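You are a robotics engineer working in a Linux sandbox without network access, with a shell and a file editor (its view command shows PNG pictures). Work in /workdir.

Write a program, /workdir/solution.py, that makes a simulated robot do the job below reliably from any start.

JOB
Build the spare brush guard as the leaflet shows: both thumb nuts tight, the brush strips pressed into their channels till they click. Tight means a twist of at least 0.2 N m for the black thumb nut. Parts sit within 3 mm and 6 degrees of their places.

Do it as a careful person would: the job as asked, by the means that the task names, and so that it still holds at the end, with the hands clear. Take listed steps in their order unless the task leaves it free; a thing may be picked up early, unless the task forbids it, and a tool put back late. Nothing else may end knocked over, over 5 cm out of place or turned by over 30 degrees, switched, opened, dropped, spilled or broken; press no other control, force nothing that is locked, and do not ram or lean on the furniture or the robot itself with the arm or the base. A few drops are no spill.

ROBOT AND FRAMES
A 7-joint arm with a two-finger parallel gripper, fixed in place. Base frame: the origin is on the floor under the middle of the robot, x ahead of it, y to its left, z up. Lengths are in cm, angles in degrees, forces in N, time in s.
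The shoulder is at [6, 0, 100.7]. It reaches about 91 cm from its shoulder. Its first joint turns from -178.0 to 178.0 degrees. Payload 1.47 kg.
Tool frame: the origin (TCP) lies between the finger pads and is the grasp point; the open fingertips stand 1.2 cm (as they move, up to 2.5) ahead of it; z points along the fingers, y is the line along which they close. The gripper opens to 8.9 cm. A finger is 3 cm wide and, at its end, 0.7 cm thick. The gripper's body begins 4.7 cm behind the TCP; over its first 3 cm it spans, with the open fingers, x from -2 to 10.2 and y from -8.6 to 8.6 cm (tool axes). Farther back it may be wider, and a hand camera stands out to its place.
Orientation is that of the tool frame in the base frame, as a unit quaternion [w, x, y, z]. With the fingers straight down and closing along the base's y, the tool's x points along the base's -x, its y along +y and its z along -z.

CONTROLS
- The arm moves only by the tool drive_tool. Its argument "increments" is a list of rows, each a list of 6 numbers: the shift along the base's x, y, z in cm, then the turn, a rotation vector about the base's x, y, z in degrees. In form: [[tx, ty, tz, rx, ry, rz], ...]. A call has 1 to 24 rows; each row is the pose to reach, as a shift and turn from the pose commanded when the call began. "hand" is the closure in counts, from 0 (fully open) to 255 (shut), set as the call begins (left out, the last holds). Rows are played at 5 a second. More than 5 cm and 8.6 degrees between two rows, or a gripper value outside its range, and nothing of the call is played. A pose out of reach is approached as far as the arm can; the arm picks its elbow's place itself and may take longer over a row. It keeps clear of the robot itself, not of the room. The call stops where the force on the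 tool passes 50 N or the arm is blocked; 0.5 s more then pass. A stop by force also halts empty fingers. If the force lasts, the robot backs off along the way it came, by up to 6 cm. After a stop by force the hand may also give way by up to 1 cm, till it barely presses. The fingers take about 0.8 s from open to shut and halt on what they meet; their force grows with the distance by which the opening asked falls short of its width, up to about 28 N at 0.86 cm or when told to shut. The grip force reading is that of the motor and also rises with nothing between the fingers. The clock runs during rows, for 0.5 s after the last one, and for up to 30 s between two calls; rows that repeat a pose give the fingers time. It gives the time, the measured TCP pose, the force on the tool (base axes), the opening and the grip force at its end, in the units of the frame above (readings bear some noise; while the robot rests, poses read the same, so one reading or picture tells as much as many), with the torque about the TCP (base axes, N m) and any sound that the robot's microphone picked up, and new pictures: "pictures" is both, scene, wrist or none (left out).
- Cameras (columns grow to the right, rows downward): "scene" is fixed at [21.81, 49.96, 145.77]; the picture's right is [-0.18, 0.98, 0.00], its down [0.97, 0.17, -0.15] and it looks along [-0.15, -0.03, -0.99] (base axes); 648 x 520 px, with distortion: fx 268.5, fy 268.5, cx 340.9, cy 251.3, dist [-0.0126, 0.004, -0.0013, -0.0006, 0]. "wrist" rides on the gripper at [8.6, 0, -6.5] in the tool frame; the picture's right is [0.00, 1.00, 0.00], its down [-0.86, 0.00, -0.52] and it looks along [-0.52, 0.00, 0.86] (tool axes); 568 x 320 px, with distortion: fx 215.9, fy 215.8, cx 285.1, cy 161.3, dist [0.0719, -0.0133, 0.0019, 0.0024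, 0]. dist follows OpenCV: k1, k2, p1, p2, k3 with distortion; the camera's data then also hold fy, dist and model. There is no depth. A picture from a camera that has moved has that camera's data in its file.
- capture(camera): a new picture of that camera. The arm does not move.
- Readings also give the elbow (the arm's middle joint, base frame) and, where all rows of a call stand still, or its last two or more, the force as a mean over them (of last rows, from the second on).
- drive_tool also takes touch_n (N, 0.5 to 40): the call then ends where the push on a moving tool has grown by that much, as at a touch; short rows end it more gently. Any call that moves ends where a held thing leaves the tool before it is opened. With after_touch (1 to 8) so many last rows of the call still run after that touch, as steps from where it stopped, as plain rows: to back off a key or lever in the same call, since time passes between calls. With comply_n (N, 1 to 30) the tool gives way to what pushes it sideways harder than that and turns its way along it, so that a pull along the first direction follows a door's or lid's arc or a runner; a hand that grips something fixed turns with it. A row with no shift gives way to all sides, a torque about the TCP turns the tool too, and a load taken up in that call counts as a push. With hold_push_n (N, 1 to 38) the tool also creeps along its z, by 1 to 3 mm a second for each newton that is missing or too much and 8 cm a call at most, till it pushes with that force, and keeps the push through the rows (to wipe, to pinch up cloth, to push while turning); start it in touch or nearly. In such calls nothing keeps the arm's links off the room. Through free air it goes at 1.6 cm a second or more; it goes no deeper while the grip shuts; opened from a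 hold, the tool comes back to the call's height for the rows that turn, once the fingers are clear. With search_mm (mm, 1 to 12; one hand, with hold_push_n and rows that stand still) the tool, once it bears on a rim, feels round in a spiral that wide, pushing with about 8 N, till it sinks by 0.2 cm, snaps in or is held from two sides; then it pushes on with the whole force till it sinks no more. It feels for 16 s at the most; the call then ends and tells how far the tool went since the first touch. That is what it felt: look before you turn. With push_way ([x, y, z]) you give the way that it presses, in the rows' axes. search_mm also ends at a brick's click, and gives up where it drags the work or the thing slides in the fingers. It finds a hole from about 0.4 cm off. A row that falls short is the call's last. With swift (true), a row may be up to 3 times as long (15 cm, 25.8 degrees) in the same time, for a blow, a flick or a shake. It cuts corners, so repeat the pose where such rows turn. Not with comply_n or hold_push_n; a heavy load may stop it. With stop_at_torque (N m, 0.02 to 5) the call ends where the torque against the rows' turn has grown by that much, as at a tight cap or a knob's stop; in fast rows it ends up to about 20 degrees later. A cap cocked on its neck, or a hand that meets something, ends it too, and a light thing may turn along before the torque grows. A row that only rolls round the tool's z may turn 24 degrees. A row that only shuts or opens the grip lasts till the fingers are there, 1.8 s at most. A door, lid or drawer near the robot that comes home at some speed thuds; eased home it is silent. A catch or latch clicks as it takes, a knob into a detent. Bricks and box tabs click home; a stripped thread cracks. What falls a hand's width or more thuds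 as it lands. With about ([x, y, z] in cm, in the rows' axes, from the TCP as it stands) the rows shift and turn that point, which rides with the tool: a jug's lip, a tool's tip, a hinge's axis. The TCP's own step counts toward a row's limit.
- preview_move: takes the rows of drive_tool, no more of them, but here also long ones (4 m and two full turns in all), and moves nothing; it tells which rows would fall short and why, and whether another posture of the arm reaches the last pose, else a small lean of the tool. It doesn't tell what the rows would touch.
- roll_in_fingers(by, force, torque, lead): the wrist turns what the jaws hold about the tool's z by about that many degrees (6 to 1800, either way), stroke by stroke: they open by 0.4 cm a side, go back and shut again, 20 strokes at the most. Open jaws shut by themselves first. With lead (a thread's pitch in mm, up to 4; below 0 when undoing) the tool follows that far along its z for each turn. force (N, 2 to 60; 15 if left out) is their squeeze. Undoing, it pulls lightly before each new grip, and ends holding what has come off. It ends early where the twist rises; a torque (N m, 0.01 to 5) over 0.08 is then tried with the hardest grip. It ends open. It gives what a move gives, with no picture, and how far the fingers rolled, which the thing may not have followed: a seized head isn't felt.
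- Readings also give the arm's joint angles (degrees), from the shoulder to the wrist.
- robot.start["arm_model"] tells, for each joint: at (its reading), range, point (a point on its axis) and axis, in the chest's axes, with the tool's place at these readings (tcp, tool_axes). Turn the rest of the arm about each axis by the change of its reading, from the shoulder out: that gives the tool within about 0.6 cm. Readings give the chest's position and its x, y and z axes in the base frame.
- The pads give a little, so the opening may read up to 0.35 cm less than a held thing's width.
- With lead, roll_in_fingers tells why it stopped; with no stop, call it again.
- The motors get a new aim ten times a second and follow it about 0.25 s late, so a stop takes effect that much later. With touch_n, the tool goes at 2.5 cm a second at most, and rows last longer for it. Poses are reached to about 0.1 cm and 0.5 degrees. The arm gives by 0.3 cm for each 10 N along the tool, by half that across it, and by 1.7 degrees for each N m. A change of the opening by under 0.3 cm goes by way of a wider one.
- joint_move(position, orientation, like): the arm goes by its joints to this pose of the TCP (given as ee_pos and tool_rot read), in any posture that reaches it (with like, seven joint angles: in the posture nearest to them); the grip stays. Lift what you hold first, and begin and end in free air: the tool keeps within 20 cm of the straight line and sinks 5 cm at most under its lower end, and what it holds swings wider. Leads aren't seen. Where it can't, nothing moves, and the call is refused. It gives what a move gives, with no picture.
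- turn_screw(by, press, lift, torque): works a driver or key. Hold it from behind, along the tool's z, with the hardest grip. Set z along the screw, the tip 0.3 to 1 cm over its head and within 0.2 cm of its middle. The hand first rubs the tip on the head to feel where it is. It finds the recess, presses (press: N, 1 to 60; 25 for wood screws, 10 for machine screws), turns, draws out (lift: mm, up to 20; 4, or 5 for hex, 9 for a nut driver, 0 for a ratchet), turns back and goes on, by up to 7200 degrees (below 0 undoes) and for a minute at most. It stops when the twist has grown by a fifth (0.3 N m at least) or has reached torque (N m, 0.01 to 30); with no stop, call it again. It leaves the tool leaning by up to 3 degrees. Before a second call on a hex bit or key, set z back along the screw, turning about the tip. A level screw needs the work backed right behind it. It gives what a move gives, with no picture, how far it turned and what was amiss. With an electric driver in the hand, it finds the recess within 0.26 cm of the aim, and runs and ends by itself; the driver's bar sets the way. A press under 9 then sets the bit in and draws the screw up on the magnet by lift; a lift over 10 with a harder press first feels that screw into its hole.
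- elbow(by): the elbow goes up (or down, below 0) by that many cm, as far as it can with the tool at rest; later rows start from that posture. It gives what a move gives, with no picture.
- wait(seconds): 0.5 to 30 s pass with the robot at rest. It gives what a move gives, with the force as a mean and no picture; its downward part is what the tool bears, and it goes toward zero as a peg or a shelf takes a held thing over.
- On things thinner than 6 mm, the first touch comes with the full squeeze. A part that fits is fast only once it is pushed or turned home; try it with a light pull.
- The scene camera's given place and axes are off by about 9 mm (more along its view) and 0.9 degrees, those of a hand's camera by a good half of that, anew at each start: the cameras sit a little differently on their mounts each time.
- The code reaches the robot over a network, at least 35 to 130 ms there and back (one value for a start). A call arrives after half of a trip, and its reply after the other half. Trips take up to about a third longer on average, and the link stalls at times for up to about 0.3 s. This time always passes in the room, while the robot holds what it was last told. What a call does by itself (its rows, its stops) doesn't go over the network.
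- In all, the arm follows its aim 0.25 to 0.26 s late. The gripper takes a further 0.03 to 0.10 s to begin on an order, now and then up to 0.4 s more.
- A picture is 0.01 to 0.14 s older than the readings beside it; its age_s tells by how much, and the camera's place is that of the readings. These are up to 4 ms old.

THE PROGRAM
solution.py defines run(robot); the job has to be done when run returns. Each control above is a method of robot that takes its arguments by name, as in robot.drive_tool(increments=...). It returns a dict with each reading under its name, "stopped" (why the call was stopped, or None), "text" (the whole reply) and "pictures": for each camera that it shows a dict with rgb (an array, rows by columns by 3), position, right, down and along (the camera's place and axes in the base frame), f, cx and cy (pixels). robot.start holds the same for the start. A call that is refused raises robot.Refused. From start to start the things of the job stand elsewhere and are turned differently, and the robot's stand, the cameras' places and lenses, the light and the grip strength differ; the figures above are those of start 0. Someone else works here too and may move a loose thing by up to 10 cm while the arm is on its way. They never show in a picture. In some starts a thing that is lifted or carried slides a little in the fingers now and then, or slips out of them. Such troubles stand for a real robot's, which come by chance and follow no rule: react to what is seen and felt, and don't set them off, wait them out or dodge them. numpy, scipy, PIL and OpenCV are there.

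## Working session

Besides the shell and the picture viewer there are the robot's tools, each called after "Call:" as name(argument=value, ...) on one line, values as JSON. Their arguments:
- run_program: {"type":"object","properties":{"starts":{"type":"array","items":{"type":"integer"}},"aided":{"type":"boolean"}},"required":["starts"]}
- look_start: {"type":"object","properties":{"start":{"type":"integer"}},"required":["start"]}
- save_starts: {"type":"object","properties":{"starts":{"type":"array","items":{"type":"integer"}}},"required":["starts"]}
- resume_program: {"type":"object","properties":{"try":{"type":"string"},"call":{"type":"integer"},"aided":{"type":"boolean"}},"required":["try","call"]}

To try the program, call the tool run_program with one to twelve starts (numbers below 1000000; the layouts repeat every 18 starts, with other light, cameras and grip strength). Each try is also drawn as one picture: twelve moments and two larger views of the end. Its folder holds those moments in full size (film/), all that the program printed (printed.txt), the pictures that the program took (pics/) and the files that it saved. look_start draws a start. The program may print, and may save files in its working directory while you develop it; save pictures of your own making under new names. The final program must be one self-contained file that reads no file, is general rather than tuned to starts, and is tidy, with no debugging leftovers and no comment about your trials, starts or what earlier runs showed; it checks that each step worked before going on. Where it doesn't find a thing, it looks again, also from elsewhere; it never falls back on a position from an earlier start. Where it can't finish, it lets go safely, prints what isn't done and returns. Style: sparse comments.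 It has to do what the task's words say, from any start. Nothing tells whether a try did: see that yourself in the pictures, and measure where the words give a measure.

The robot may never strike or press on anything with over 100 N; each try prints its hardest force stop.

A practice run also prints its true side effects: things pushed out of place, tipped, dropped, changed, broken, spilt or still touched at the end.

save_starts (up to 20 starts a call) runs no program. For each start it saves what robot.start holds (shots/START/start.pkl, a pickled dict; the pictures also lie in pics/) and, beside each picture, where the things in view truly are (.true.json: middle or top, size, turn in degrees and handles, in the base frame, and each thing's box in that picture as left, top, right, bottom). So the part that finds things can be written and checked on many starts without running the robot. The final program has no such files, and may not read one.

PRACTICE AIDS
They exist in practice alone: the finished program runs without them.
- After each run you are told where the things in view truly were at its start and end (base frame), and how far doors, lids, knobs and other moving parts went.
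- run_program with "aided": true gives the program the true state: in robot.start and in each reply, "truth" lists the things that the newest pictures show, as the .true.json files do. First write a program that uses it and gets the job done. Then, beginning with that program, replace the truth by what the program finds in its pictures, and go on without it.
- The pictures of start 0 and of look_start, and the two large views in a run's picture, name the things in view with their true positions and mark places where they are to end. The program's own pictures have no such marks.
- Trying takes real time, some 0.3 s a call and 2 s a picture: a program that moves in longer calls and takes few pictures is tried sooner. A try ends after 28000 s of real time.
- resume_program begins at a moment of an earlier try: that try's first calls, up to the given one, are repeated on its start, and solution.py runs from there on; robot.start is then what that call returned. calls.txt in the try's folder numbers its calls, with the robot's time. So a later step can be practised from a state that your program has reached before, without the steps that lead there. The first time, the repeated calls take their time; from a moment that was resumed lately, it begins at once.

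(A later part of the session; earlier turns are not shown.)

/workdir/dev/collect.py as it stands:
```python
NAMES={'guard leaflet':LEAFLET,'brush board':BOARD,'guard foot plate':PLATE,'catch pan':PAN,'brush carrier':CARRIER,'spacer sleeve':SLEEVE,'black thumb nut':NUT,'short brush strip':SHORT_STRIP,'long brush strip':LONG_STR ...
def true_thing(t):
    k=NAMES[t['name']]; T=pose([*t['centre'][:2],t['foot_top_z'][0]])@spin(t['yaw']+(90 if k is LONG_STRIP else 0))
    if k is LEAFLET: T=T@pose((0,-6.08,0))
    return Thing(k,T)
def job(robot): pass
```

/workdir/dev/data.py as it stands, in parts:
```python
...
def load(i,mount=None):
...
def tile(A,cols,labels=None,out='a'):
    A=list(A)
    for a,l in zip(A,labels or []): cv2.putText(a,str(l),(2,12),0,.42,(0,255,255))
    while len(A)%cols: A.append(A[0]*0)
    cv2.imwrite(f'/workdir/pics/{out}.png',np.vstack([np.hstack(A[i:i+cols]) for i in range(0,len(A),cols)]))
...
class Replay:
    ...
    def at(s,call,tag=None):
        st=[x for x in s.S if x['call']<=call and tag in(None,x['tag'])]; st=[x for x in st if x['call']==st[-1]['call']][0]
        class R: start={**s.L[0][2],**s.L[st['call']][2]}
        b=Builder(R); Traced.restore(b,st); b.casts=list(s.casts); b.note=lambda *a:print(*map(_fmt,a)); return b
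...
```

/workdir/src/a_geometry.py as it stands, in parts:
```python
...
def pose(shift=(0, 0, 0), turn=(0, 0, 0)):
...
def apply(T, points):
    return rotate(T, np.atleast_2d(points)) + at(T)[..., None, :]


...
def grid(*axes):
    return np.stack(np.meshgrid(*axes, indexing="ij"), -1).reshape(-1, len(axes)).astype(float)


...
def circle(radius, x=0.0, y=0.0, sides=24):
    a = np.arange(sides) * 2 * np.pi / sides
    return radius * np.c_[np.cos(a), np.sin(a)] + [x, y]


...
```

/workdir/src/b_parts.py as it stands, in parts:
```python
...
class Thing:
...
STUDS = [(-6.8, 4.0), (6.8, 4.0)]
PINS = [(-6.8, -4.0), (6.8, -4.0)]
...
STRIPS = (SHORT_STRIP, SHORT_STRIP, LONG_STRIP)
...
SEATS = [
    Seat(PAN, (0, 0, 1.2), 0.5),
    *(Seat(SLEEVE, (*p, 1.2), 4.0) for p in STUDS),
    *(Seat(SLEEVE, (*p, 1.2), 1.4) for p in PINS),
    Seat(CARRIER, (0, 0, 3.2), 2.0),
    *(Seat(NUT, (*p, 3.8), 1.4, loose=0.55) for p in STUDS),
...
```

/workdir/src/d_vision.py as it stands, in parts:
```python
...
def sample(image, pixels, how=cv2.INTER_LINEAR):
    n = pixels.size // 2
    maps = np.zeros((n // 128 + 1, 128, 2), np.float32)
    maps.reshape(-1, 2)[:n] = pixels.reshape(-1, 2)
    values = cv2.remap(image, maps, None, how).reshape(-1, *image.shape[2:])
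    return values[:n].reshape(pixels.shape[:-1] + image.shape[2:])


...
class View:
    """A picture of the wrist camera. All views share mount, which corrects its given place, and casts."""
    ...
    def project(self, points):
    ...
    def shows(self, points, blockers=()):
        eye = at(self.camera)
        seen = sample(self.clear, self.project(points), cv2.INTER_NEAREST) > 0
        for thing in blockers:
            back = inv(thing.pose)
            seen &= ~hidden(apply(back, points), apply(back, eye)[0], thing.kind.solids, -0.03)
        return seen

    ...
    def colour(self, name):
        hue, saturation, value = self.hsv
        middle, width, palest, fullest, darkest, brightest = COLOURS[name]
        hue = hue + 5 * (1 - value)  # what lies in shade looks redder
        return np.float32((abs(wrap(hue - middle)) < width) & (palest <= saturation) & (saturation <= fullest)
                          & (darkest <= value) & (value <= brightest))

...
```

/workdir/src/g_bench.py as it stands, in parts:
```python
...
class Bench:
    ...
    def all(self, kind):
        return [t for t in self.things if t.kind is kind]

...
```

Call:
run_program(starts=[1000,1001,1002,1003,1004,1005,1006,1007,1008,1009,1010,1011])

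```text
start 1000: the program ran to its end; ended at 643 s after 340 calls; force stops 0; side effects: none; picture: runs/043_start1000/film.png
truly, at the start (base frame, cm): guard foot plate middle [32.2, 49.9, 76.6], turned 54.0 degrees; catch pan middle [8.8, 54.2, 74.8], turned 83.0 degrees; spacer sleeve middle [34.4, 29.8, 75.6], turned -74.0 degrees; spacer sleeve middle [50.2, 22.9, 75.6], turned 0.0 degrees; spacer sleeve middle [36.6, 39.7, 75.0], turned 159.0 degrees; spacer sleeve middle [25.7, 33.3, 75.0], turned 137.0 degrees; brush carrier middle [19.9, 65.7, 74.7], turned -99.0 degrees; black thumb nut middle [33.1, 25.0, 74.8], turned 138.0 degrees; black thumb nut middle [38.5, 21.7, 74.8], turned 162.0 degrees; long brush strip middle [48.6, 39.5, 77.9], turned -135.0 degrees; short brush strip middle [43.8, 36.8, 77.9], turned -45.0 degrees; short brush strip middle [51.6, 29.0, 77.9], turned -45.0 degrees
truly, at the end (base frame, cm): guard foot plate middle [32.2, 49.8, 76.6], turned 54.0 degrees; catch pan middle [32.2, 49.8, 76.0], turned 54.0 degrees; brush carrier middle [32.3, 49.8, 77.9], turned 54.0 degrees; black thumb nut middle [25.0, 46.7, 78.6], turned 133.0 degrees; black thumb nut middle [33.0, 57.7, 78.6], turned 96.0 degrees; long brush strip middle [30.0, 46.6, 81.2], turned -126.0 degrees; short brush strip middle [35.6, 47.4, 81.2], turned 54.0 degrees; short brush strip middle [29.0, 52.2, 81.2], turned 54.0 degrees; guard leaflet middle [45.8, 64.3, 88.7], turned -45.0 degrees; brush board middle [46.0, 31.1, 74.6], turned -45.0 degrees
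truly, parts that move: sample box left back ear turns from 90 (shut) to 0 (open) degrees: 0 at the start, 0 to 0 on the way, 0 at the end; sample box left side turns from 90 (shut) to 0 (open) degrees: 0 at the start, 0 to 0 on the way, 0 at the end
Setback with the spacer sleeve: the spacer sleeve is not where it was.
The brush guard is built.

start 1001: the program ran to its end; ended at 614 s after 291 calls; force stops 0; side effects: none; picture: runs/043_start1001/film.png
truly, at the start (base frame, cm): guard foot plate middle [42.2, 43.1, 76.6], turned -173.0 degrees; catch pan middle [20.8, 61.5, 74.8], turned 46.0 degrees; spacer sleeve middle [53.2, 52.2, 75.0], turned -152.0 degrees; spacer sleeve middle [50.9, 32.3, 75.0], turned 143.0 degrees; spacer sleeve middle [66.5, 19.1, 75.6], turned -127.0 degrees; spacer sleeve middle [49.3, 22.9, 75.0], turned 60.0 degrees; brush carrier middle [32.3, 65.8, 74.7], turned 124.0 degrees; black thumb nut middle [69.2, 14.1, 74.8], turned 128.0 degrees; black thumb nut middle [64.6, 44.4, 74.8], turned 55.0 degrees; long brush strip middle [66.3, 35.9, 77.9], turned -135.0 degrees; short brush strip middle [61.5, 33.2, 77.9], turned -45.0 degrees; short brush strip middle [69.3, 25.5, 77.9], turned -45.0 degrees; brush board middle [63.6, 27.6, 74.6], turned -45.0 degrees; connector middle [76.0, -6.7, 74.8], turned -57.0 degrees
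truly, at the end (base frame, cm): guard foot plate middle [42.2, 43.0, 76.6], turned -173.0 degrees; catch pan middle [42.1, 43.0, 76.0], turned 7.0 degrees; brush carrier middle [42.2, 43.0, 77.9], turned -173.0 degrees; black thumb nut middle [49.4, 39.9, 78.6], turned 104.0 degrees; black thumb nut middle [35.9, 38.2, 78.6], turned 46.0 degrees; long brush strip middle [46.0, 43.5, 81.2], turned -173.0 degrees; short brush strip middle [41.6, 47.0, 81.2], turned 7.0 degrees; short brush strip middle [42.7, 38.9, 81.2], turned 7.0 degrees; guard leaflet middle [61.0, 63.0, 88.7], turned -45.0 degrees; brush board middle [63.6, 27.5, 74.6], turned -45.0 degrees
truly, parts that move: sample box left back ear turns from 90 (shut) to 0 (open) degrees: 0 at the start, 0 to 0 on the way, 0 at the end
Setback with the spacer sleeve: the spacer sleeve is not where it was.
The brush guard is built.

start 1002: the program ran to its end; ended at 668 s after 353 calls; force stops 0; side effects: none; picture: runs/043_start1002/film.png
truly, at the start (base frame, cm): guard foot plate middle [37.4, 53.3, 76.6], turned -132.0 degrees; catch pan middle [24.9, 59.8, 74.8], turned -105.0 degrees; spacer sleeve middle [64.4, 31.8, 75.6], turned -90.0 degrees; spacer sleeve middle [45.2, 43.8, 75.0], turned -20.0 degrees; spacer sleeve middle [43.5, 26.9, 75.6], turned 80.0 degrees; spacer sleeve middle [45.7, 19.3, 75.0], turned 17.0 degrees; brush carrier middle [17.6, 73.5, 74.7], turned -136.0 degrees; black thumb nut middle [50.7, 51.0, 74.8], turned -58.0 degrees; black thumb nut middle [53.4, 16.3, 75.4], turned 138.0 degrees; long brush strip middle [55.7, 39.5, 77.9], turned -135.0 degrees; short brush strip middle [50.9, 36.8, 77.9], turned -45.0 degrees; short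 brush strip middle [58.7, 29.0, 77.9], turned -45.0 degrees
truly, at the end (base frame, cm): guard foot plate middle [37.5, 53.2, 76.6], turned -133.0 degrees; catch pan middle [37.5, 53.1, 76.0], turned -133.0 degrees; brush carrier middle [37.5, 53.1, 77.9], turned -133.0 degrees; black thumb nut middle [35.8, 45.4, 78.6], turned -11.0 degrees; black thumb nut middle [45.0, 55.4, 78.6], turned 82.0 degrees; long brush strip middle [40.1, 55.9, 81.2], turned -133.0 degrees; short brush strip middle [34.5, 55.8, 81.2], turned 47.0 degrees; short brush strip middle [40.5, 50.3, 81.2], turned 47.0 degrees; guard leaflet middle [53.6, 63.2, 88.7], turned -44.0 degrees; brush board middle [53.0, 31.1, 74.6], turned -45.0 degrees
truly, parts that move: sample box left side turns from 90 (shut) to 0 (open) degrees: 0 at the start, 0 to 0 on the way, 0 at the end
The brush guard is built.

start 1003: the program ran to its end; ended at 641 s after 308 calls; force stops 0; side effects: none; picture: runs/043_start1003/film.png
truly, at the start (base frame, cm): guard foot plate middle [32.1, 32.4, 76.6], turned -144.0 degrees; catch pan middle [6.7, 45.9, 74.8], turned 55.0 degrees; spacer sleeve middle [18.6, 34.7, 75.0], turned 170.0 degrees; spacer sleeve middle [14.0, 34.0, 75.0], turned -46.0 degrees; spacer sleeve middle [42.9, 3.7, 75.0], turned 147.0 degrees; spacer sleeve middle [33.8, 12.6, 75.0], turned -151.0 degrees; brush carrier middle [16.7, 54.7, 74.7], turned 136.0 degrees; black thumb nut middle [32.1, 50.3, 74.8], turned -180.0 degrees; black thumb nut middle [36.6, 16.2, 75.4], turned 111.0 degrees; long brush strip middle [50.2, 26.9, 77.9], turned -131.0 degrees; short brush strip middle [45.6, 23.9, 77.9], turned -41.0 degrees; short brush strip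 middle [53.8, 16.6, 77.9], turned -41.0 degrees
truly, at the end (base frame, cm): guard foot plate middle [32.1, 32.3, 76.6], turned -144.0 degrees; catch pan middle [32.1, 32.2, 76.0], turned 36.0 degrees; spacer sleeve middle [28.9, 25.0, 76.2], turned 152.0 degrees; brush carrier middle [32.1, 32.2, 77.9], turned -144.0 degrees; black thumb nut middle [28.9, 25.0, 78.6], turned 82.0 degrees; black thumb nut middle [39.9, 33.0, 78.6], turned 113.0 degrees; long brush strip middle [35.3, 34.5, 81.2], turned -144.0 degrees; short brush strip middle [29.7, 35.6, 81.2], turned 36.0 degrees; short brush strip middle [34.5, 28.9, 81.2], turned 36.0 degrees; guard leaflet middle [46.0, 50.5, 88.7], turned -45.0 degrees; brush board middle [48.1, 18.4, 74.6], turned -41.0 degrees
Setback with the spacer sleeve: the spacer sleeve is not where it was.
The brush guard is built.

start 1004: the program ran to its end; ended at 816 s after 539 calls; force stops 0; side effects: none; picture: runs/043_start1004/film.png
truly, at the start (base frame, cm): guard foot plate middle [42.1, 46.2, 76.6], turned -52.0 degrees; catch pan middle [13.2, 51.8, 74.8], turned 73.0 degrees; spacer sleeve middle [26.0, 41.9, 75.0], turned -77.0 degrees; spacer sleeve middle [30.7, 34.6, 75.0], turned 64.0 degrees; spacer sleeve middle [56.1, 15.4, 75.6], turned -165.0 degrees; spacer sleeve middle [63.0, 33.5, 75.0], turned -141.0 degrees; brush carrier middle [26.9, 60.2, 74.7], turned -56.0 degrees; black thumb nut middle [36.2, 31.4, 74.8], turned -21.0 degrees; black thumb nut middle [44.5, 24.2, 75.4], turned 155.0 degrees; long brush strip middle [54.7, 30.0, 77.9], turned -134.0 degrees; short brush strip middle [49.9, 27.2, 77.9], turned -44.0 degrees; short brush strip middle [57.8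, 19.6, 77.9], turned -44.0 degrees
truly, at the end (base frame, cm): guard foot plate middle [42.1, 46.2, 76.6], turned -52.0 degrees; catch pan middle [42.1, 46.2, 76.0], turned -51.0 degrees; brush carrier middle [42.1, 46.3, 77.9], turned -52.0 degrees; black thumb nut middle [41.1, 54.0, 78.6], turned 75.0 degrees; black thumb nut middle [49.5, 43.3, 78.6], turned 88.0 degrees; long brush strip middle [39.7, 49.3, 81.2], turned -52.0 degrees; short brush strip middle [38.9, 43.7, 81.2], turned -52.0 degrees; short brush strip middle [45.4, 48.8, 81.2], turned -52.0 degrees; guard leaflet middle [52.6, 58.3, 88.7], turned -45.0 degrees; brush board middle [52.2, 21.7, 74.6], turned -44.0 degrees
truly, parts that move: sample box left back ear turns from 90 (shut) to 0 (open) degrees: 0 at the start, 0 to 0 on the way, 0 at the end
Setback with the spacer sleeve: the spacer sleeve is not where it was.
The brush guard is built.

start 1005: the program ran to its end; ended at 767 s after 481 calls; force stops 0; side effects: none; picture: runs/043_start1005/film.png
truly, at the start (base frame, cm): guard foot plate middle [45.7, 49.2, 76.6], turned -53.0 degrees; catch pan middle [30.8, 42.8, 74.8], turned -155.0 degrees; spacer sleeve middle [43.3, 22.7, 74.9], turned 133.0 degrees; spacer sleeve middle [60.2, 43.6, 75.0], turned -89.0 degrees; spacer sleeve middle [41.4, 34.4, 75.0], turned -138.0 degrees; spacer sleeve middle [67.3, 34.6, 75.0], turned 133.0 degrees; brush carrier middle [27.2, 62.7, 74.7], turned -55.0 degrees; black thumb nut middle [75.0, 33.5, 74.8], turned -124.0 degrees; black thumb nut middle [35.1, 32.0, 74.8], turned -50.0 degrees; long brush strip middle [59.6, 34.9, 77.9], turned -134.0 degrees; short brush strip middle [54.9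, 32.1, 77.9], turned -44.0 degrees; short brush strip middle [62.8, 24.5, 77.9], turned -44.0 degrees
truly, at the end (base frame, cm): guard foot plate middle [45.7, 49.2, 76.6], turned -53.0 degrees; catch pan middle [45.7, 49.2, 76.0], turned 127.0 degrees; brush carrier middle [45.7, 49.2, 77.9], turned -53.0 degrees; black thumb nut middle [52.9, 46.1, 78.6], turned -149.0 degrees; long brush strip middle [43.4, 52.3, 81.2], turned -53.0 degrees; short brush strip middle [42.4, 46.7, 81.2], turned -53.0 degrees; short brush strip middle [49.0, 51.7, 81.2], turned -53.0 degrees; guard leaflet middle [59.1, 58.7, 88.7], turned -46.0 degrees; brush board middle [57.1, 26.4, 74.6], turned -44.0 degrees
truly, parts that move: sample box left back ear turns from 90 (shut) to 0 (open) degrees: 0 at the start, 0 to 0 on the way, 0 at the end
The brush guard is built.

start 1006: the program ran to its end; ended at 635 s after 300 calls; force stops 0; side effects: none; picture: runs/043_start1006/film.png
truly, at the start (base frame, cm): guard foot plate middle [35.7, 35.2, 76.6], turned -131.0 degrees; catch pan middle [9.5, 51.7, 74.8], turned -38.0 degrees; spacer sleeve middle [19.1, 35.2, 75.0], turned -38.0 degrees; spacer sleeve middle [58.3, 23.2, 75.6], turned 94.0 degrees; spacer sleeve middle [48.0, 7.2, 75.6], turned 172.0 degrees; spacer sleeve middle [67.8, 22.3, 75.0], turned 76.0 degrees; brush carrier middle [23.2, 55.8, 74.7], turned -47.0 degrees; black thumb nut middle [40.0, 14.1, 75.4], turned -82.0 degrees; black thumb nut middle [55.4, 6.7, 74.8], turned -111.0 degrees; long brush strip middle [50.4, 28.1, 77.9], turned -133.0 degrees; short brush strip middle [45.7, 25.3, 77.9], turned -43.0 degrees; short brush strip middle [53.7, 17.8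, 77.9], turned -43.0 degrees; guard leaflet middle [44.8, 56.6, 88.7], turned -44.0 degrees
truly, at the end (base frame, cm): guard foot plate middle [35.7, 35.0, 76.6], turned -132.0 degrees; catch pan middle [35.7, 35.0, 76.0], turned 48.0 degrees; brush carrier middle [35.7, 35.0, 77.9], turned -132.0 degrees; black thumb nut middle [43.2, 37.4, 78.6], turned -166.0 degrees; black thumb nut middle [34.1, 27.3, 78.6], turned -138.0 degrees; long brush strip middle [38.3, 37.9, 81.2], turned -132.0 degrees; short brush strip middle [32.6, 37.7, 81.2], turned 48.0 degrees; short brush strip middle [38.7, 32.2, 81.2], turned 48.0 degrees; guard leaflet middle [44.8, 56.6, 88.7], turned -44.0 degrees; brush board middle [48.0, 19.7, 74.6], turned -43.0 degrees
truly, parts that move: sample box left back ear turns from 90 (shut) to 0 (open) degrees: 0 at the start, 0 to 0 on the way, 0 at the end; sample box left side turns from 90 (shut) to 0 (open) degrees: 0 at the start, 0 to 0 on the way, 0 at the end; sample box left lid wing turns from 90 (shut) to 0 (open) degrees: 0 at the start, 0 to 0 on the way, 0 at the end
Setback with the spacer sleeve: the spacer sleeve is not where it was.
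The brush guard is built.

start 1007: the program ran to its end; ended at 934 s after 505 calls; force stops 0; side effects: none; picture: runs/043_start1007/film.png
truly, at the start (base frame, cm): guard foot plate middle [38.8, 48.4, 76.6], turned -38.0 degrees; catch pan middle [7.2, 59.6, 74.8], turned 100.0 degrees; spacer sleeve middle [55.0, 42.9, 75.0], turned -49.0 degrees; spacer sleeve middle [25.1, 37.4, 75.0], turned -10.0 degrees; spacer sleeve middle [46.1, 27.2, 75.6], turned 34.0 degrees; spacer sleeve middle [36.0, 35.6, 75.0], turned -173.0 degrees; brush carrier middle [23.0, 66.2, 74.7], turned -54.0 degrees; black thumb nut middle [22.7, 49.4, 74.8], turned -55.0 degrees; black thumb nut middle [61.9, 19.6, 74.8], turned -69.0 degrees; long brush strip middle [52.2, 35.9, 77.9], turned -135.0 degrees; short brush strip middle [47.4, 33.2, 77.9], turned -45.0 degrees; short brush strip middle [55.1, 25.5, 77.9], turned -45.0 degrees; guard leaflet middle [48.0, 62.1, 88.7], turned -45.0 degrees; brush board middle [49.5, 27.6, 74.6], turned -45.0 degrees
truly, at the end (base frame, cm): guard foot plate middle [38.9, 48.4, 76.6], turned -38.0 degrees; catch pan middle [38.9, 48.4, 76.0], turned 141.0 degrees; brush carrier middle [38.8, 48.3, 77.9], turned -38.0 degrees; black thumb nut middle [36.0, 55.7, 78.6], turned -50.0 degrees; black thumb nut middle [46.7, 47.3, 78.6], turned -93.0 degrees; long brush strip middle [35.8, 50.7, 81.2], turned -39.0 degrees; short brush strip middle [36.3, 45.1, 81.2], turned 142.0 degrees; short brush strip middle [41.4, 51.5, 81.2], turned -38.0 degrees; guard leaflet middle [48.0, 62.1, 88.7], turned -45.0 degrees; brush board middle [49.6, 27.6, 74.6], turned -45.0 degrees
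truly, parts that move: sample box left side turns from 90 (shut) to 0 (open) degrees: 0 at the start, 0 to 0 on the way, 0 at the end
Setback with the short brush strip: the arm was stopped on its way: stopped in row 16: the held thing left the tool; the commanded pose is now the measured one.
Setback with the short brush strip: the short brush strip is not where it was.
Setback with the short brush strip: the short brush strip is not where it was.
Setback with the short brush strip: the short brush strip is not where it was.
The brush guard is built.

start 1008: the program ran to its end; ended at 714 s after 372 calls; force stops 0; side effects: none; picture: runs/043_start1008/film.png
truly, at the start (base frame, cm): guard foot plate middle [32.1, 41.3, 76.6], turned 9.0 degrees; catch pan middle [9.4, 49.8, 74.8], turned -11.0 degrees; spacer sleeve middle [63.1, 31.5, 75.0], turned -137.0 degrees; spacer sleeve middle [55.4, 9.8, 75.0], turned 133.0 degrees; spacer sleeve middle [62.2, 27.9, 74.9], turned 139.0 degrees; spacer sleeve middle [51.6, 11.5, 75.6], turned -25.0 degrees; brush carrier middle [18.2, 60.3, 74.7], turned -43.0 degrees; black thumb nut middle [32.7, 19.6, 74.8], turned -78.0 degrees; black thumb nut middle [43.2, 27.7, 75.4], turned -121.0 degrees; long brush strip middle [51.0, 32.5, 77.9], turned -133.0 degrees; short brush strip middle [46.3, 29.6, 77.9], turned -43.0 degrees; short brush strip middle [54.3, 22.1, 77.9], turned -43.0 degrees; brush board middle [48.6, 24.0, 74.6], turned -43.0 degrees; connector middle [61.9, -13.8, 74.8], turned -57.0 degrees; moulded knob middle [70.0, -6.4, 74.8], turned -5.0 degrees; sample box left side middle [72.4, -18.5, 74.1], turned to 0.0 degrees (shut 90.0, open 0.0)
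truly, at the end (base frame, cm): guard foot plate middle [32.1, 41.3, 76.6], turned 8.0 degrees; catch pan middle [32.1, 41.4, 76.0], turned 8.0 degrees; brush carrier middle [32.1, 41.4, 77.9], turned 8.0 degrees; black thumb nut middle [24.8, 44.3, 78.6], turned -125.0 degrees; black thumb nut middle [38.2, 46.3, 78.6], turned 161.0 degrees; long brush strip middle [28.3, 40.8, 81.2], turned -171.0 degrees; short brush strip middle [32.7, 37.3, 81.2], turned 8.0 degrees; short brush strip middle [31.5, 45.4, 81.2], turned 8.0 degrees; guard leaflet middle [49.2, 54.3, 88.7], turned -44.0 degrees; brush board middle [48.6, 24.0, 74.6], turned -43.0 degrees
truly, parts that move: sample box left side turns from 90 (shut) to 0 (open) degrees: 0 at the start, 0 to 0 on the way, 0 at the end; sample box left back ear turns from 90 (shut) to 0 (open) degrees: 0 at the start, 0 to 0 on the way, 0 at the end; sample box left lid wing turns from 90 (shut) to 0 (open) degrees: 0 at the start, 0 to 0 on the way, 0 at the end
Setback with the spacer sleeve: the spacer sleeve is not where it was.
The brush guard is built.

start 1009: the program ran to its end; ended at 570 s after 279 calls; force stops 0; side effects: none; picture: runs/043_start1009/film.png
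truly, at the start (base frame, cm): guard foot plate middle [37.7, 35.2, 76.6], turned 28.0 degrees; catch pan middle [21.5, 46.8, 74.8], turned 66.0 degrees; spacer sleeve middle [66.8, 12.5, 75.0], turned 58.0 degrees; spacer sleeve middle [44.3, 51.1, 75.0], turned -157.0 degrees; spacer sleeve middle [64.0, 22.0, 75.6], turned -174.0 degrees; spacer sleeve middle [56.3, 9.9, 75.6], turned 86.0 degrees; brush carrier middle [31.9, 58.3, 74.7], turned -43.0 degrees; black thumb nut middle [40.9, 20.9, 75.4], turned 79.0 degrees; black thumb nut middle [53.9, 39.5, 74.8], turned -135.0 degrees; long brush strip middle [57.9, 29.2, 77.9], turned -135.0 degrees; short brush strip middle [53.1, 26.5, 77.9], turned -45.0 degrees; short brush strip middle [60.9, 18.8, 77.9], turned -45.0 degrees; brush board middle [55.2, 20.9, 74.6], turned -45.0 degrees; connector middle [68.9, -13.8, 74.8], turned -57.0 degrees; moulded knob middle [77.1, -6.3, 74.8], turned -5.0 degrees
truly, at the end (base frame, cm): guard foot plate middle [37.7, 35.1, 76.6], turned 28.0 degrees; catch pan middle [37.8, 35.1, 76.0], turned 28.0 degrees; brush carrier middle [37.8, 35.1, 77.9], turned 28.0 degrees; black thumb nut middle [29.8, 35.4, 78.6], turned 66.0 degrees; black thumb nut middle [41.8, 41.8, 78.6], turned -138.0 degrees; long brush strip middle [34.3, 33.3, 81.2], turned -152.0 degrees; short brush strip middle [39.7, 31.5, 81.2], turned 28.0 degrees; short brush strip middle [35.9, 38.7, 81.2], turned 28.0 degrees; brush board middle [55.3, 20.9, 74.6], turned -45.0 degrees; guard leaflet middle [54.3, 55.7, 88.7], turned -44.0 degrees
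truly, parts that move: sample box left side turns from 90 (shut) to 0 (open) degrees: 0 at the start, 0 to 0 on the way, 0 at the end; sample box left back ear turns from 90 (shut) to 0 (open) degrees: 0 at the start, 0 to 0 on the way, 0 at the end
The brush guard is built.

start 1010: the program ran to its end; ended at 704 s after 388 calls; force stops 0; side effects: none; picture: runs/043_start1010/film.png
truly, at the start (base frame, cm): guard foot plate middle [32.4, 52.3, 76.6], turned -45.0 degrees; catch pan middle [2.3, 63.7, 74.8], turned 140.0 degrees; spacer sleeve middle [13.7, 52.6, 75.0], turned 89.0 degrees; spacer sleeve middle [42.4, 39.7, 75.6], turned 36.0 degrees; spacer sleeve middle [46.6, 49.3, 75.0], turned -116.0 degrees; spacer sleeve middle [62.1, 32.9, 75.6], turned 166.0 degrees; brush carrier middle [16.2, 68.6, 74.7], turned 124.0 degrees; black thumb nut middle [23.0, 45.5, 74.8], turned -101.0 degrees; black thumb nut middle [29.8, 41.0, 74.8], turned 160.0 degrees; long brush strip middle [50.4, 38.9, 77.9], turned -128.0 degrees; short brush strip middle [45.9, 35.6, 77.9], turned -38.0 degrees; short brush strip middle [54.6, 28.9, 77.9], turned -38.0 degrees; brush board middle [48.8, 30.3, 74.6], turned -38.0 degrees; connector middle [58.3, -3.2, 74.8], turned -57.0 degrees; moulded knob middle [66.5, 4.3, 74.8], turned -5.0 degrees
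truly, at the end (base frame, cm): guard foot plate middle [32.3, 52.2, 76.6], turned -46.0 degrees; catch pan middle [32.3, 52.2, 76.0], turned 135.0 degrees; brush carrier middle [32.4, 52.2, 77.9], turned -45.0 degrees; black thumb nut middle [30.4, 59.9, 78.6], turned -69.0 degrees; black thumb nut middle [40.0, 50.2, 78.6], turned 162.0 degrees; long brush strip middle [29.6, 54.9, 81.2], turned -45.0 degrees; short brush strip middle [29.4, 49.3, 81.2], turned -45.0 degrees; short brush strip middle [35.3, 55.0, 81.2], turned -45.0 degrees; guard leaflet middle [46.6, 63.5, 88.7], turned -46.0 degrees; brush board middle [48.7, 30.2, 74.6], turned -38.0 degrees
truly, parts that move: sample box left lid wing turns from 90 (shut) to 0 (open) degrees: 0 at the start, 0 to 0 on the way, 0 at the end
Setback with the spacer sleeve: the arm was stopped on its way: stopped in row 9: the held thing left the tool; the commanded pose is now the measured one.
Setback with the spacer sleeve: the arm was stopped on its way: stopped in row 17: the held thing left the tool; the commanded pose is now the measured one.
The brush guard is built.

start 1011: the program ran to its end; ended at 753 s after 390 calls; force stops 0; side effects: none; picture: runs/043_start1011/film.png
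truly, at the start (base frame, cm): guard foot plate middle [27.2, 46.5, 76.6], turned -122.0 degrees; catch pan middle [9.0, 49.9, 74.8], turned -74.0 degrees; spacer sleeve middle [45.6, 16.2, 75.6], turned -142.0 degrees; spacer sleeve middle [38.9, 26.3, 75.6], turned 109.0 degrees; spacer sleeve middle [33.5, 29.5, 75.0], turned -90.0 degrees; spacer sleeve middle [59.1, 33.4, 74.9], turned -49.0 degrees; brush carrier middle [14.2, 63.7, 74.7], turned -40.0 degrees; black thumb nut middle [20.7, 33.5, 74.8], turned 0.0 degrees; black thumb nut middle [43.2, 10.0, 74.8], turned 127.0 degrees; long brush strip middle [52.3, 33.6, 77.9], turned -136.0 degrees; short brush strip middle [47.4, 31.0, 77.9], turned -46.0 degrees; short brush strip middle [55.1, 23.1, 77.9], turned -46.0 degrees; guard leaflet middle [46.4, 56.2, 88.7], turned -47.0 degrees; brush board middle [49.5, 25.3, 74.6], turned -46.0 degrees
truly, at the end (base frame, cm): guard foot plate middle [27.3, 46.5, 76.6], turned -122.0 degrees; catch pan middle [27.3, 46.5, 76.0], turned -122.0 degrees; brush carrier middle [27.4, 46.5, 77.9], turned -122.0 degrees; black thumb nut middle [27.1, 38.6, 78.6], turned -10.0 degrees; black thumb nut middle [34.3, 50.1, 78.6], turned 69.0 degrees; long brush strip middle [29.4, 49.8, 81.2], turned -122.0 degrees; short brush strip middle [23.9, 48.6, 81.2], turned 58.0 degrees; short brush strip middle [30.9, 44.3, 81.2], turned 58.0 degrees; guard leaflet middle [46.4, 56.2, 88.7], turned -47.0 degrees; brush board middle [49.5, 25.3, 74.6], turned -46.0 degrees
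truly, parts that move: sample box left back ear turns from 90 (shut) to 0 (open) degrees: 0 at the start, 0 to 0 on the way, 0 at the end; sample box left lid wing turns from 90 (shut) to 0 (open) degrees: 0 at the start, 0 to 0 on the way, 0 at the end; sample box left side turns from 90 (shut) to 0 (open) degrees: 0 at the start, 0 to 0 on the way, 0 at the end
The brush guard is built.
```

```bash
cd /workdir && ls runs/043_start1005 runs/043_start1005/film; ls runs/043_start1005/pics | grep png | tr '\n' ' '; cat runs/043_start1005/pics/$(ls runs/043_start1005/pics | grep json | tail -1); tail -5 runs/043_start1005/calls.txt
```

```text
runs/043_start1005:
calls.txt
film
film.png
pics
printed.txt
solution.py

runs/043_start1005/film:
00_0s.png
01_34s.png
02_71s.png
03_96s.png
04_143s.png
05_183s.png
06_258s.png
07_321s.png
08_440s.png
09_545s.png
10_713s.png
11_767s.png
000_scene.png 000_wrist.png 002_wrist.png 004_wrist.png 007_wrist.png 010_wrist.png 012_wrist.png 015_wrist.png 017_wrist.png 020_wrist.png 022_wrist.png 025_wrist.png 028_wrist.png 033_wrist.png 042_wrist.png 045_wrist.png 047_wrist.png 052_wrist.png 072_wrist.png 078_wrist.png 079_wrist.png 084_wrist.png 099_wrist.png 104_wrist.png 107_wrist.png 114_wrist.png 123_wrist.png 125_wrist.png 128_wrist.png 132_wrist.png 142_wrist.png 144_wrist.png 146_wrist.png 151_wrist.png 160_wrist.png 162_wrist.png 164_wrist.png 169_wrist.png 177_wrist.png 286_wrist.png 360_wrist.png 363_wrist.png 367_wrist.png 371_wrist.png 380_wrist.png 437_wrist.png 474_wrist.png 477_wrist.png 481_wrist.png 485_wrist.png 493_wrist.png 495_wrist.png 497_wrist.png 501_wrist.png 509_wrist.png 511_wrist.png 515_wrist.png 519_wrist.png 528_wrist.png 530_wrist.png {"position": [40.69, 54.96, 96.94], "right": [0.979, 0.204, 0.0007], "down":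 [0.1646, -0.7918, 0.588], "along": [0.1204, -0.5756, -0.8088], "f": 215.9, "cx": 285.1, "cy": 161.3, "fy": 215.8, "dist": [0.0719, -0.0133, 0.0019, 0.0024, 0], "model": "radial", "age_s": 0.063}477 760.6 s joint_move
478 762.2 s drive_tool
479 764.9 s joint_move
480 765.7 s drive_tool
481 767.2 s drive_tool
```

View /workdir/runs/043_start1005/film.png

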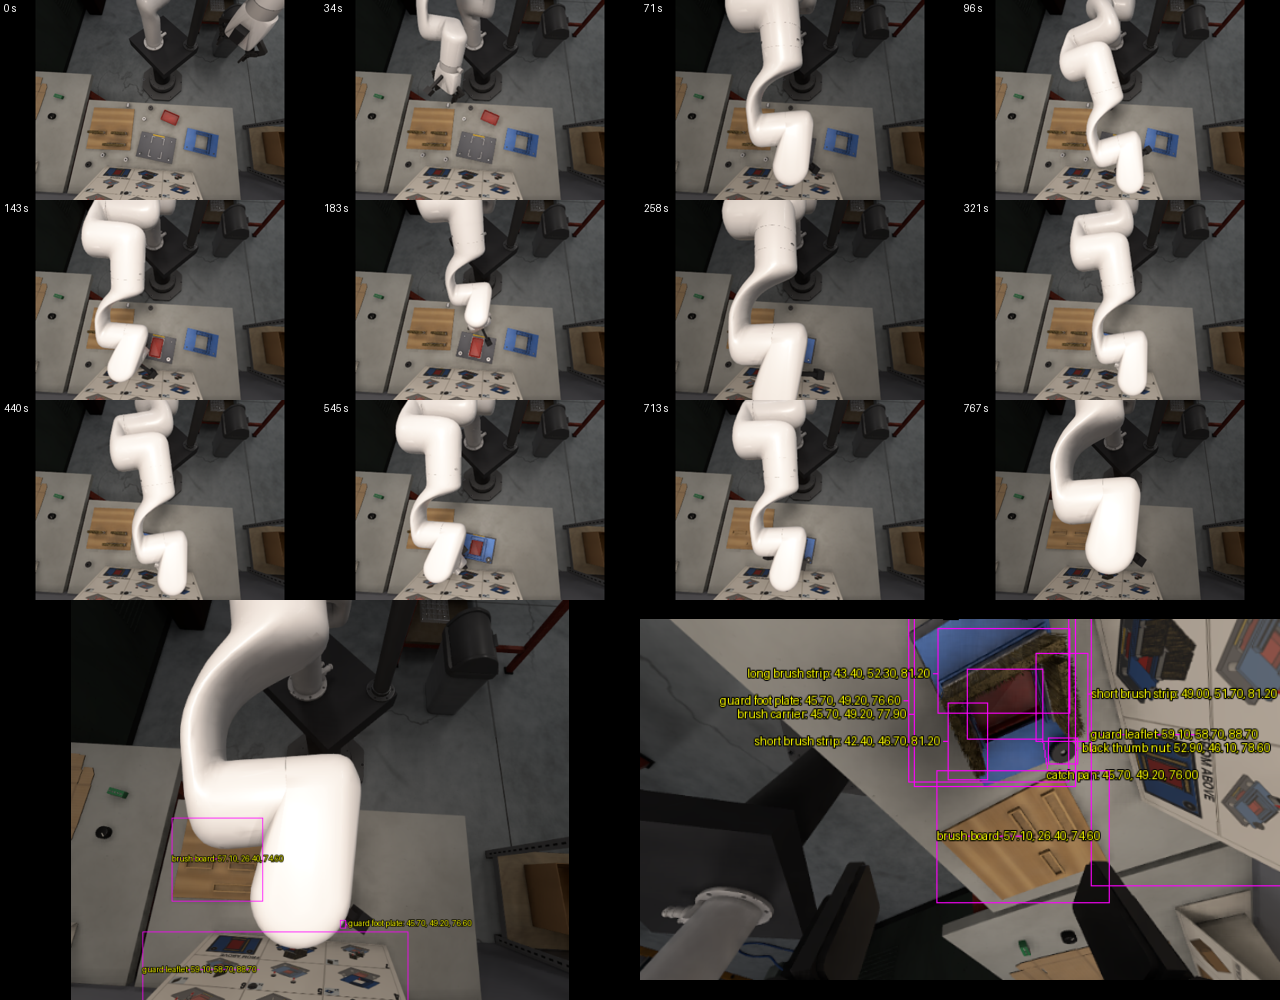

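```bash
cd /workdir/dev && cat > v1.py <<'E'
from data import *
import json,re,os
def pics(d):
    out=[];casts=[]
    for f in sorted(glob.glob(d+'/pics/*_wrist.png')):
        j=json.load(open(f[:-4]+'.json')); j['rgb']=cv2.imread(f)[...,::-1]
        v=View(j,8.9,np.eye(4),casts); v.name=os.path.basename(f)[:3]; out.append(v)
    return out
def crop(v,P,size=(320,250)):
    uv=v.project(P); lo,hi=uv.min(0),uv.max(0); c=(lo+hi)/2; s=min(size[0]/(hi[0]-lo[0]+50),size[1]/(hi[1]-lo[1]+50))
    im=(255*(v.rgb[...,::-1]/255)**.7).astype('uint8')
    return cv2.warpAffine(im,np.array([[s,0,size[0]/2-s*c[0]],[0,s,size[1]/2-s*c[1]]]),size,flags=cv2.INTER_CUBIC)
def sheet(run,ends):
    A=[];B=[];LA=[];LB=[]
    for s,(x,y,yaw) in ends.items():
        V=pics(f'/workdir/runs/{run}_start{s}'); T=pose((x,y,74),(0,0,yaw))
        sl=apply(T,[(*p,3.2) for p in STUDS+PINS]); nuts=apply(T,[(*p,5.4) for p in STUDS]); top=apply(T,grid((-6.5,6.5),(-2,0,2),[3.8]))
        built=[Thing(q.kind,T@q.pose) for q in SEATS if q.kind in STRIPS]
        blue=[sample(v.colour('blue'),v.project(top)).mean() for v in V]
        first=next(i for i,b in enumerate(blue) if b>.45 and i>15)
        a=[v for v in V[:first] if v.shows(sl).all() and norm(at(v.camera)-at(T))<32][-1]
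        b=[v for v in V if v.shows(np.vstack([nuts+d for d in grid((-.5,.5),(-.5,.5),[0])]),built).all()][-1]
        A.append(crop(a,sl));LA.append(f'{s} pic {a.name}');B.append(crop(b,np.vstack([sl,nuts])));LB.append(f'{s} pic {b.name}/{V[-1].name}')
    tile(A,4,LA,'a');tile(B,4,LB,'b')
if __name__=='__main__':
    sheet('043',{1000:(32.2,49.8,54),1001:(42.2,43,-173),1002:(37.5,53.2,-133),1003:(32.1,32.3,-144),1004:(42.1,46.2,-52),1005:(45.7,49.2,-53),1006:(35.7,35,-132),1007:(38.9,48.4,-38),1008:(32.1,41.3,8),1009:(37.7,35.1,28),1010:(32.3,52.2,-46),1011:(27.3,46.5,-122)})
E
python v1.py
```

```text
(no output)
```

View /workdir/pics/a.png

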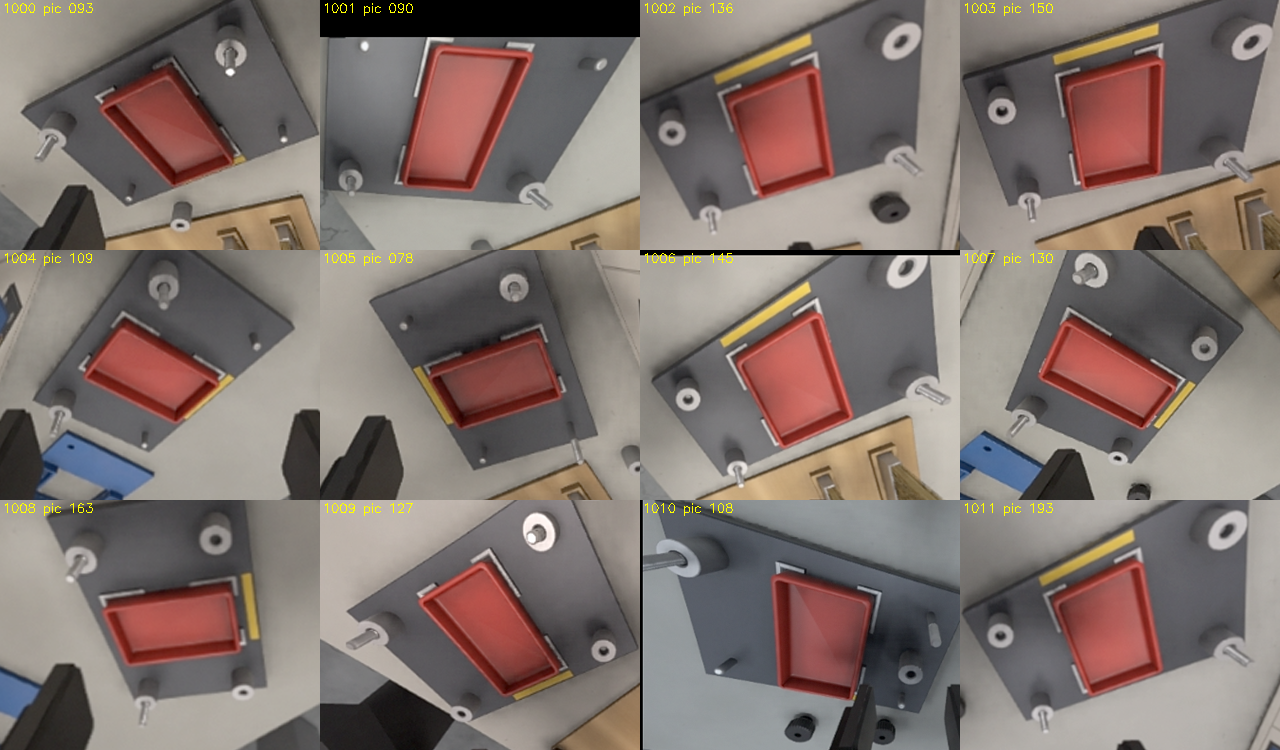

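View /workdir/pics/b.png

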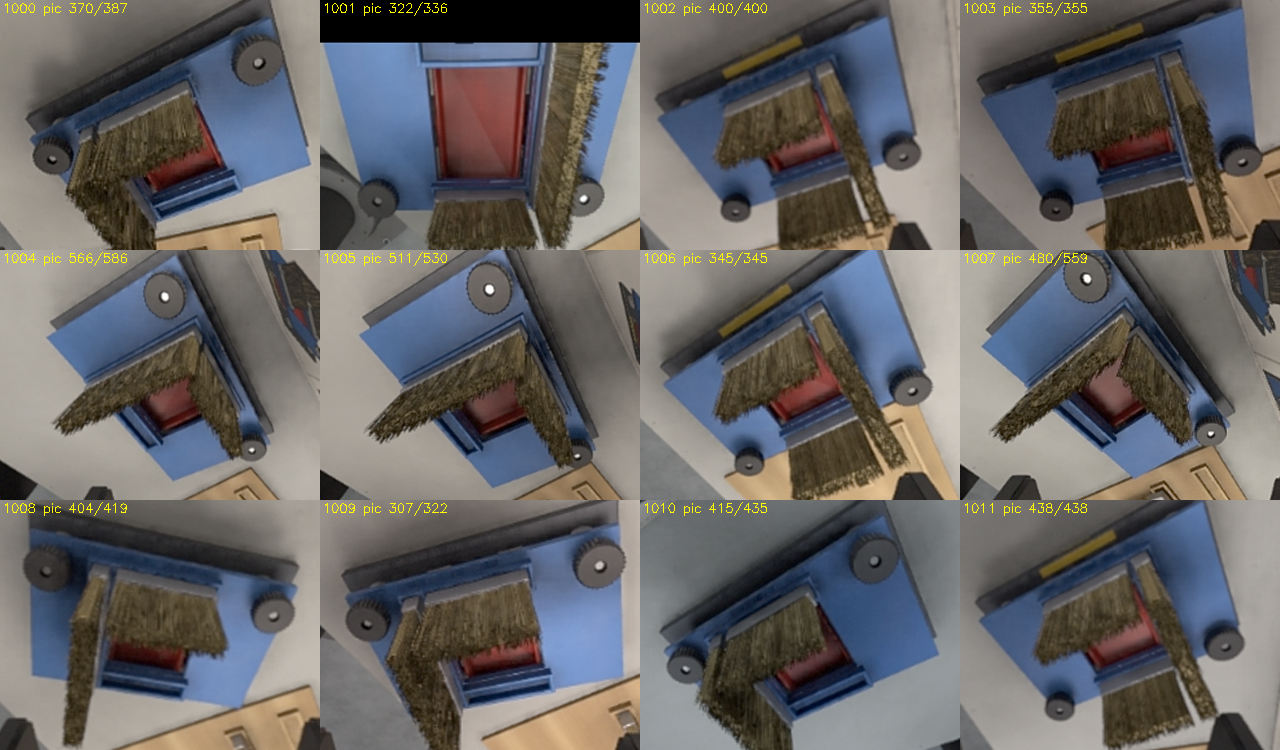

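```bash
cd /workdir/dev && cat > v2.py <<'E'
from v1 import *
def sleeves(run,ends):
    A=[];L=[]
    for s,(x,y,yaw) in ends.items():
        V=pics(f'/workdir/runs/{run}_start{s}'); T=pose((x,y,74),(0,0,yaw)); top=apply(T,grid((-6.5,6.5),(-2,0,2),[3.8]))
        blue=[sample(v.colour('blue'),v.project(top)).mean() for v in V]
        first=next(i for i,b in enumerate(blue) if b>.45 and i>15)
        for p in STUDS+PINS:
            P=apply(T,np.r_[p,2.2]+grid((-1,1),(-1,1),(-1,1)))
            v=[v for v in V[:first] if v.shows(P).all() and norm(at(v.camera)-at(T))<32][-1]
            A.append(crop(v,P,(105,115)));L.append(f'{s} {v.name}')
    tile(A,12,L,'a')
if __name__=='__main__':
    sleeves('043',{1000:(32.2,49.8,54),1001:(42.2,43,-173),1004:(42.1,46.2,-52),1005:(45.7,49.2,-53),1010:(32.3,52.2,-46)})
    S={1000:[(34.4,29.8,75.6),(50.2,22.9,75.6),(36.6,39.7,75),(25.7,33.3,75)],1001:[(53.2,52.2,75),(50.9,32.3,75),(66.5,19.1,75.6),(49.3,22.9,75)],1003:[(18.6,34.7,75),(14,34,75),(42.9,3.7,75),(33.8,12.6,75)],
       1004:[(26,41.9,75),(30.7,34.6,75),(56.1,15.4,75.6),(63,33.5,75)],1006:[(19.1,35.2,75),(58.3,23.2,75.6),(48,7.2,75.6),(67.8,22.3,75)],1008:[(63.1,31.5,75),(55.4,9.8,75),(62.2,27.9,74.9),(51.6,11.5,75.6)]}
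    A=[];L=[]
    for s,P in S.items():
        V=pics(f'/workdir/runs/043_start{s}')
        for p in np.array(P):
            v=next((v for v in V[11:] if norm(at(v.tool)[:2]-p[:2])<3.2 and at(v.tool)[2]<90),V[0])
            im=v.rgb.copy(); cv2.circle(v.rgb,tuple(np.int32(v.project(p))),24,(255,0,255),1)
            A.append(crop(v,p+grid((-7,7),(-7,7),[0]),(240,160)));L.append(f'{s} {v.name}'); v.rgb=im
    tile(A,4,L,'b')
E
sed -i 's/j\[.rgb.\]=cv2.imread(f)\[...,::-1\]/j["rgb"]=cv2.imread(f)[...,::-1].copy()/' v1.py; python v2.py
```

```text
(no output)
```

View /workdir/pics/a.png

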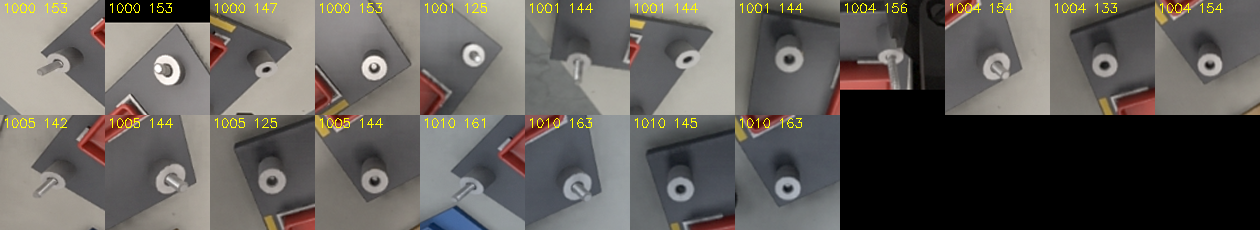

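View /workdir/pics/b.png

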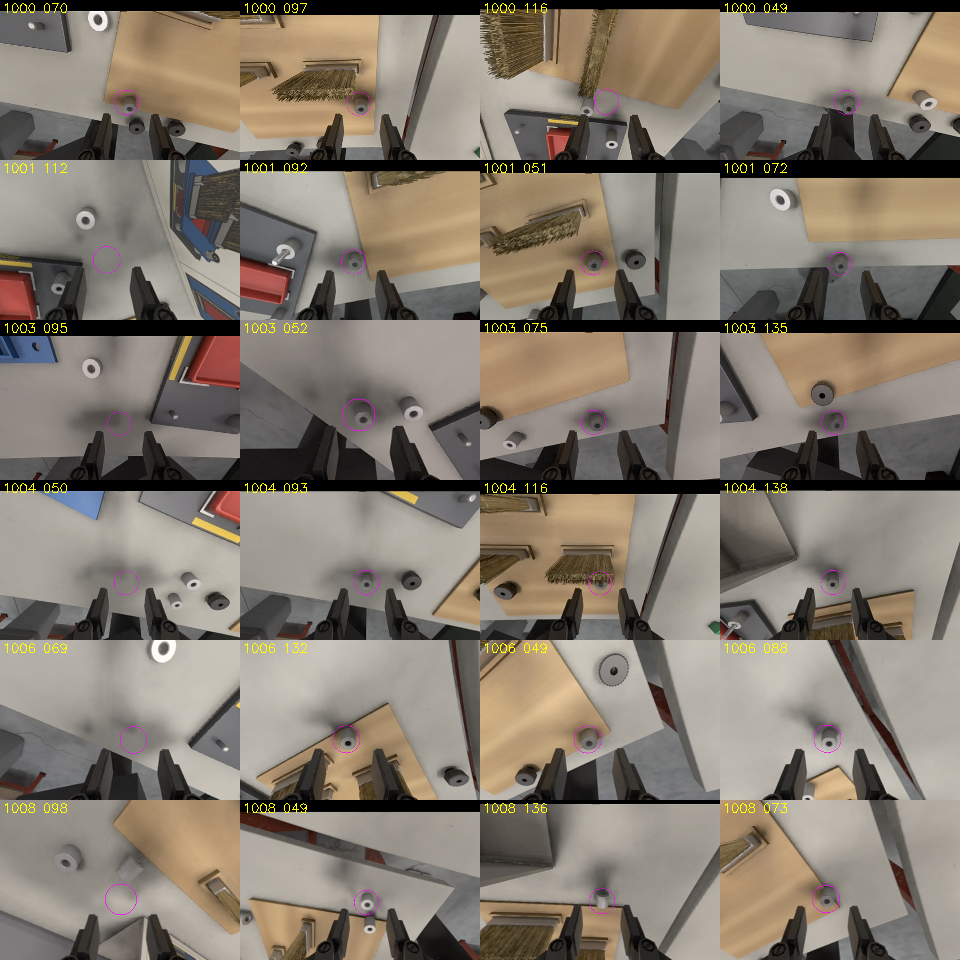

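```bash
cd /workdir/dev && cat > v3.py <<'E'
from v1 import *
V=[v for v in pics(sys.argv[1]) if int(sys.argv[2])<=int(v.name)<=int(sys.argv[3])]
print(len(V))
tile([cv2.resize((255*(v.rgb[...,::-1]/255)**.75).astype('uint8'),None,fx=.42,fy=.42,interpolation=cv2.INTER_AREA) for v in V],6,[v.name for v in V])
E
python v3.py /workdir/runs/043_start1007 405 559
```

```text
43
```

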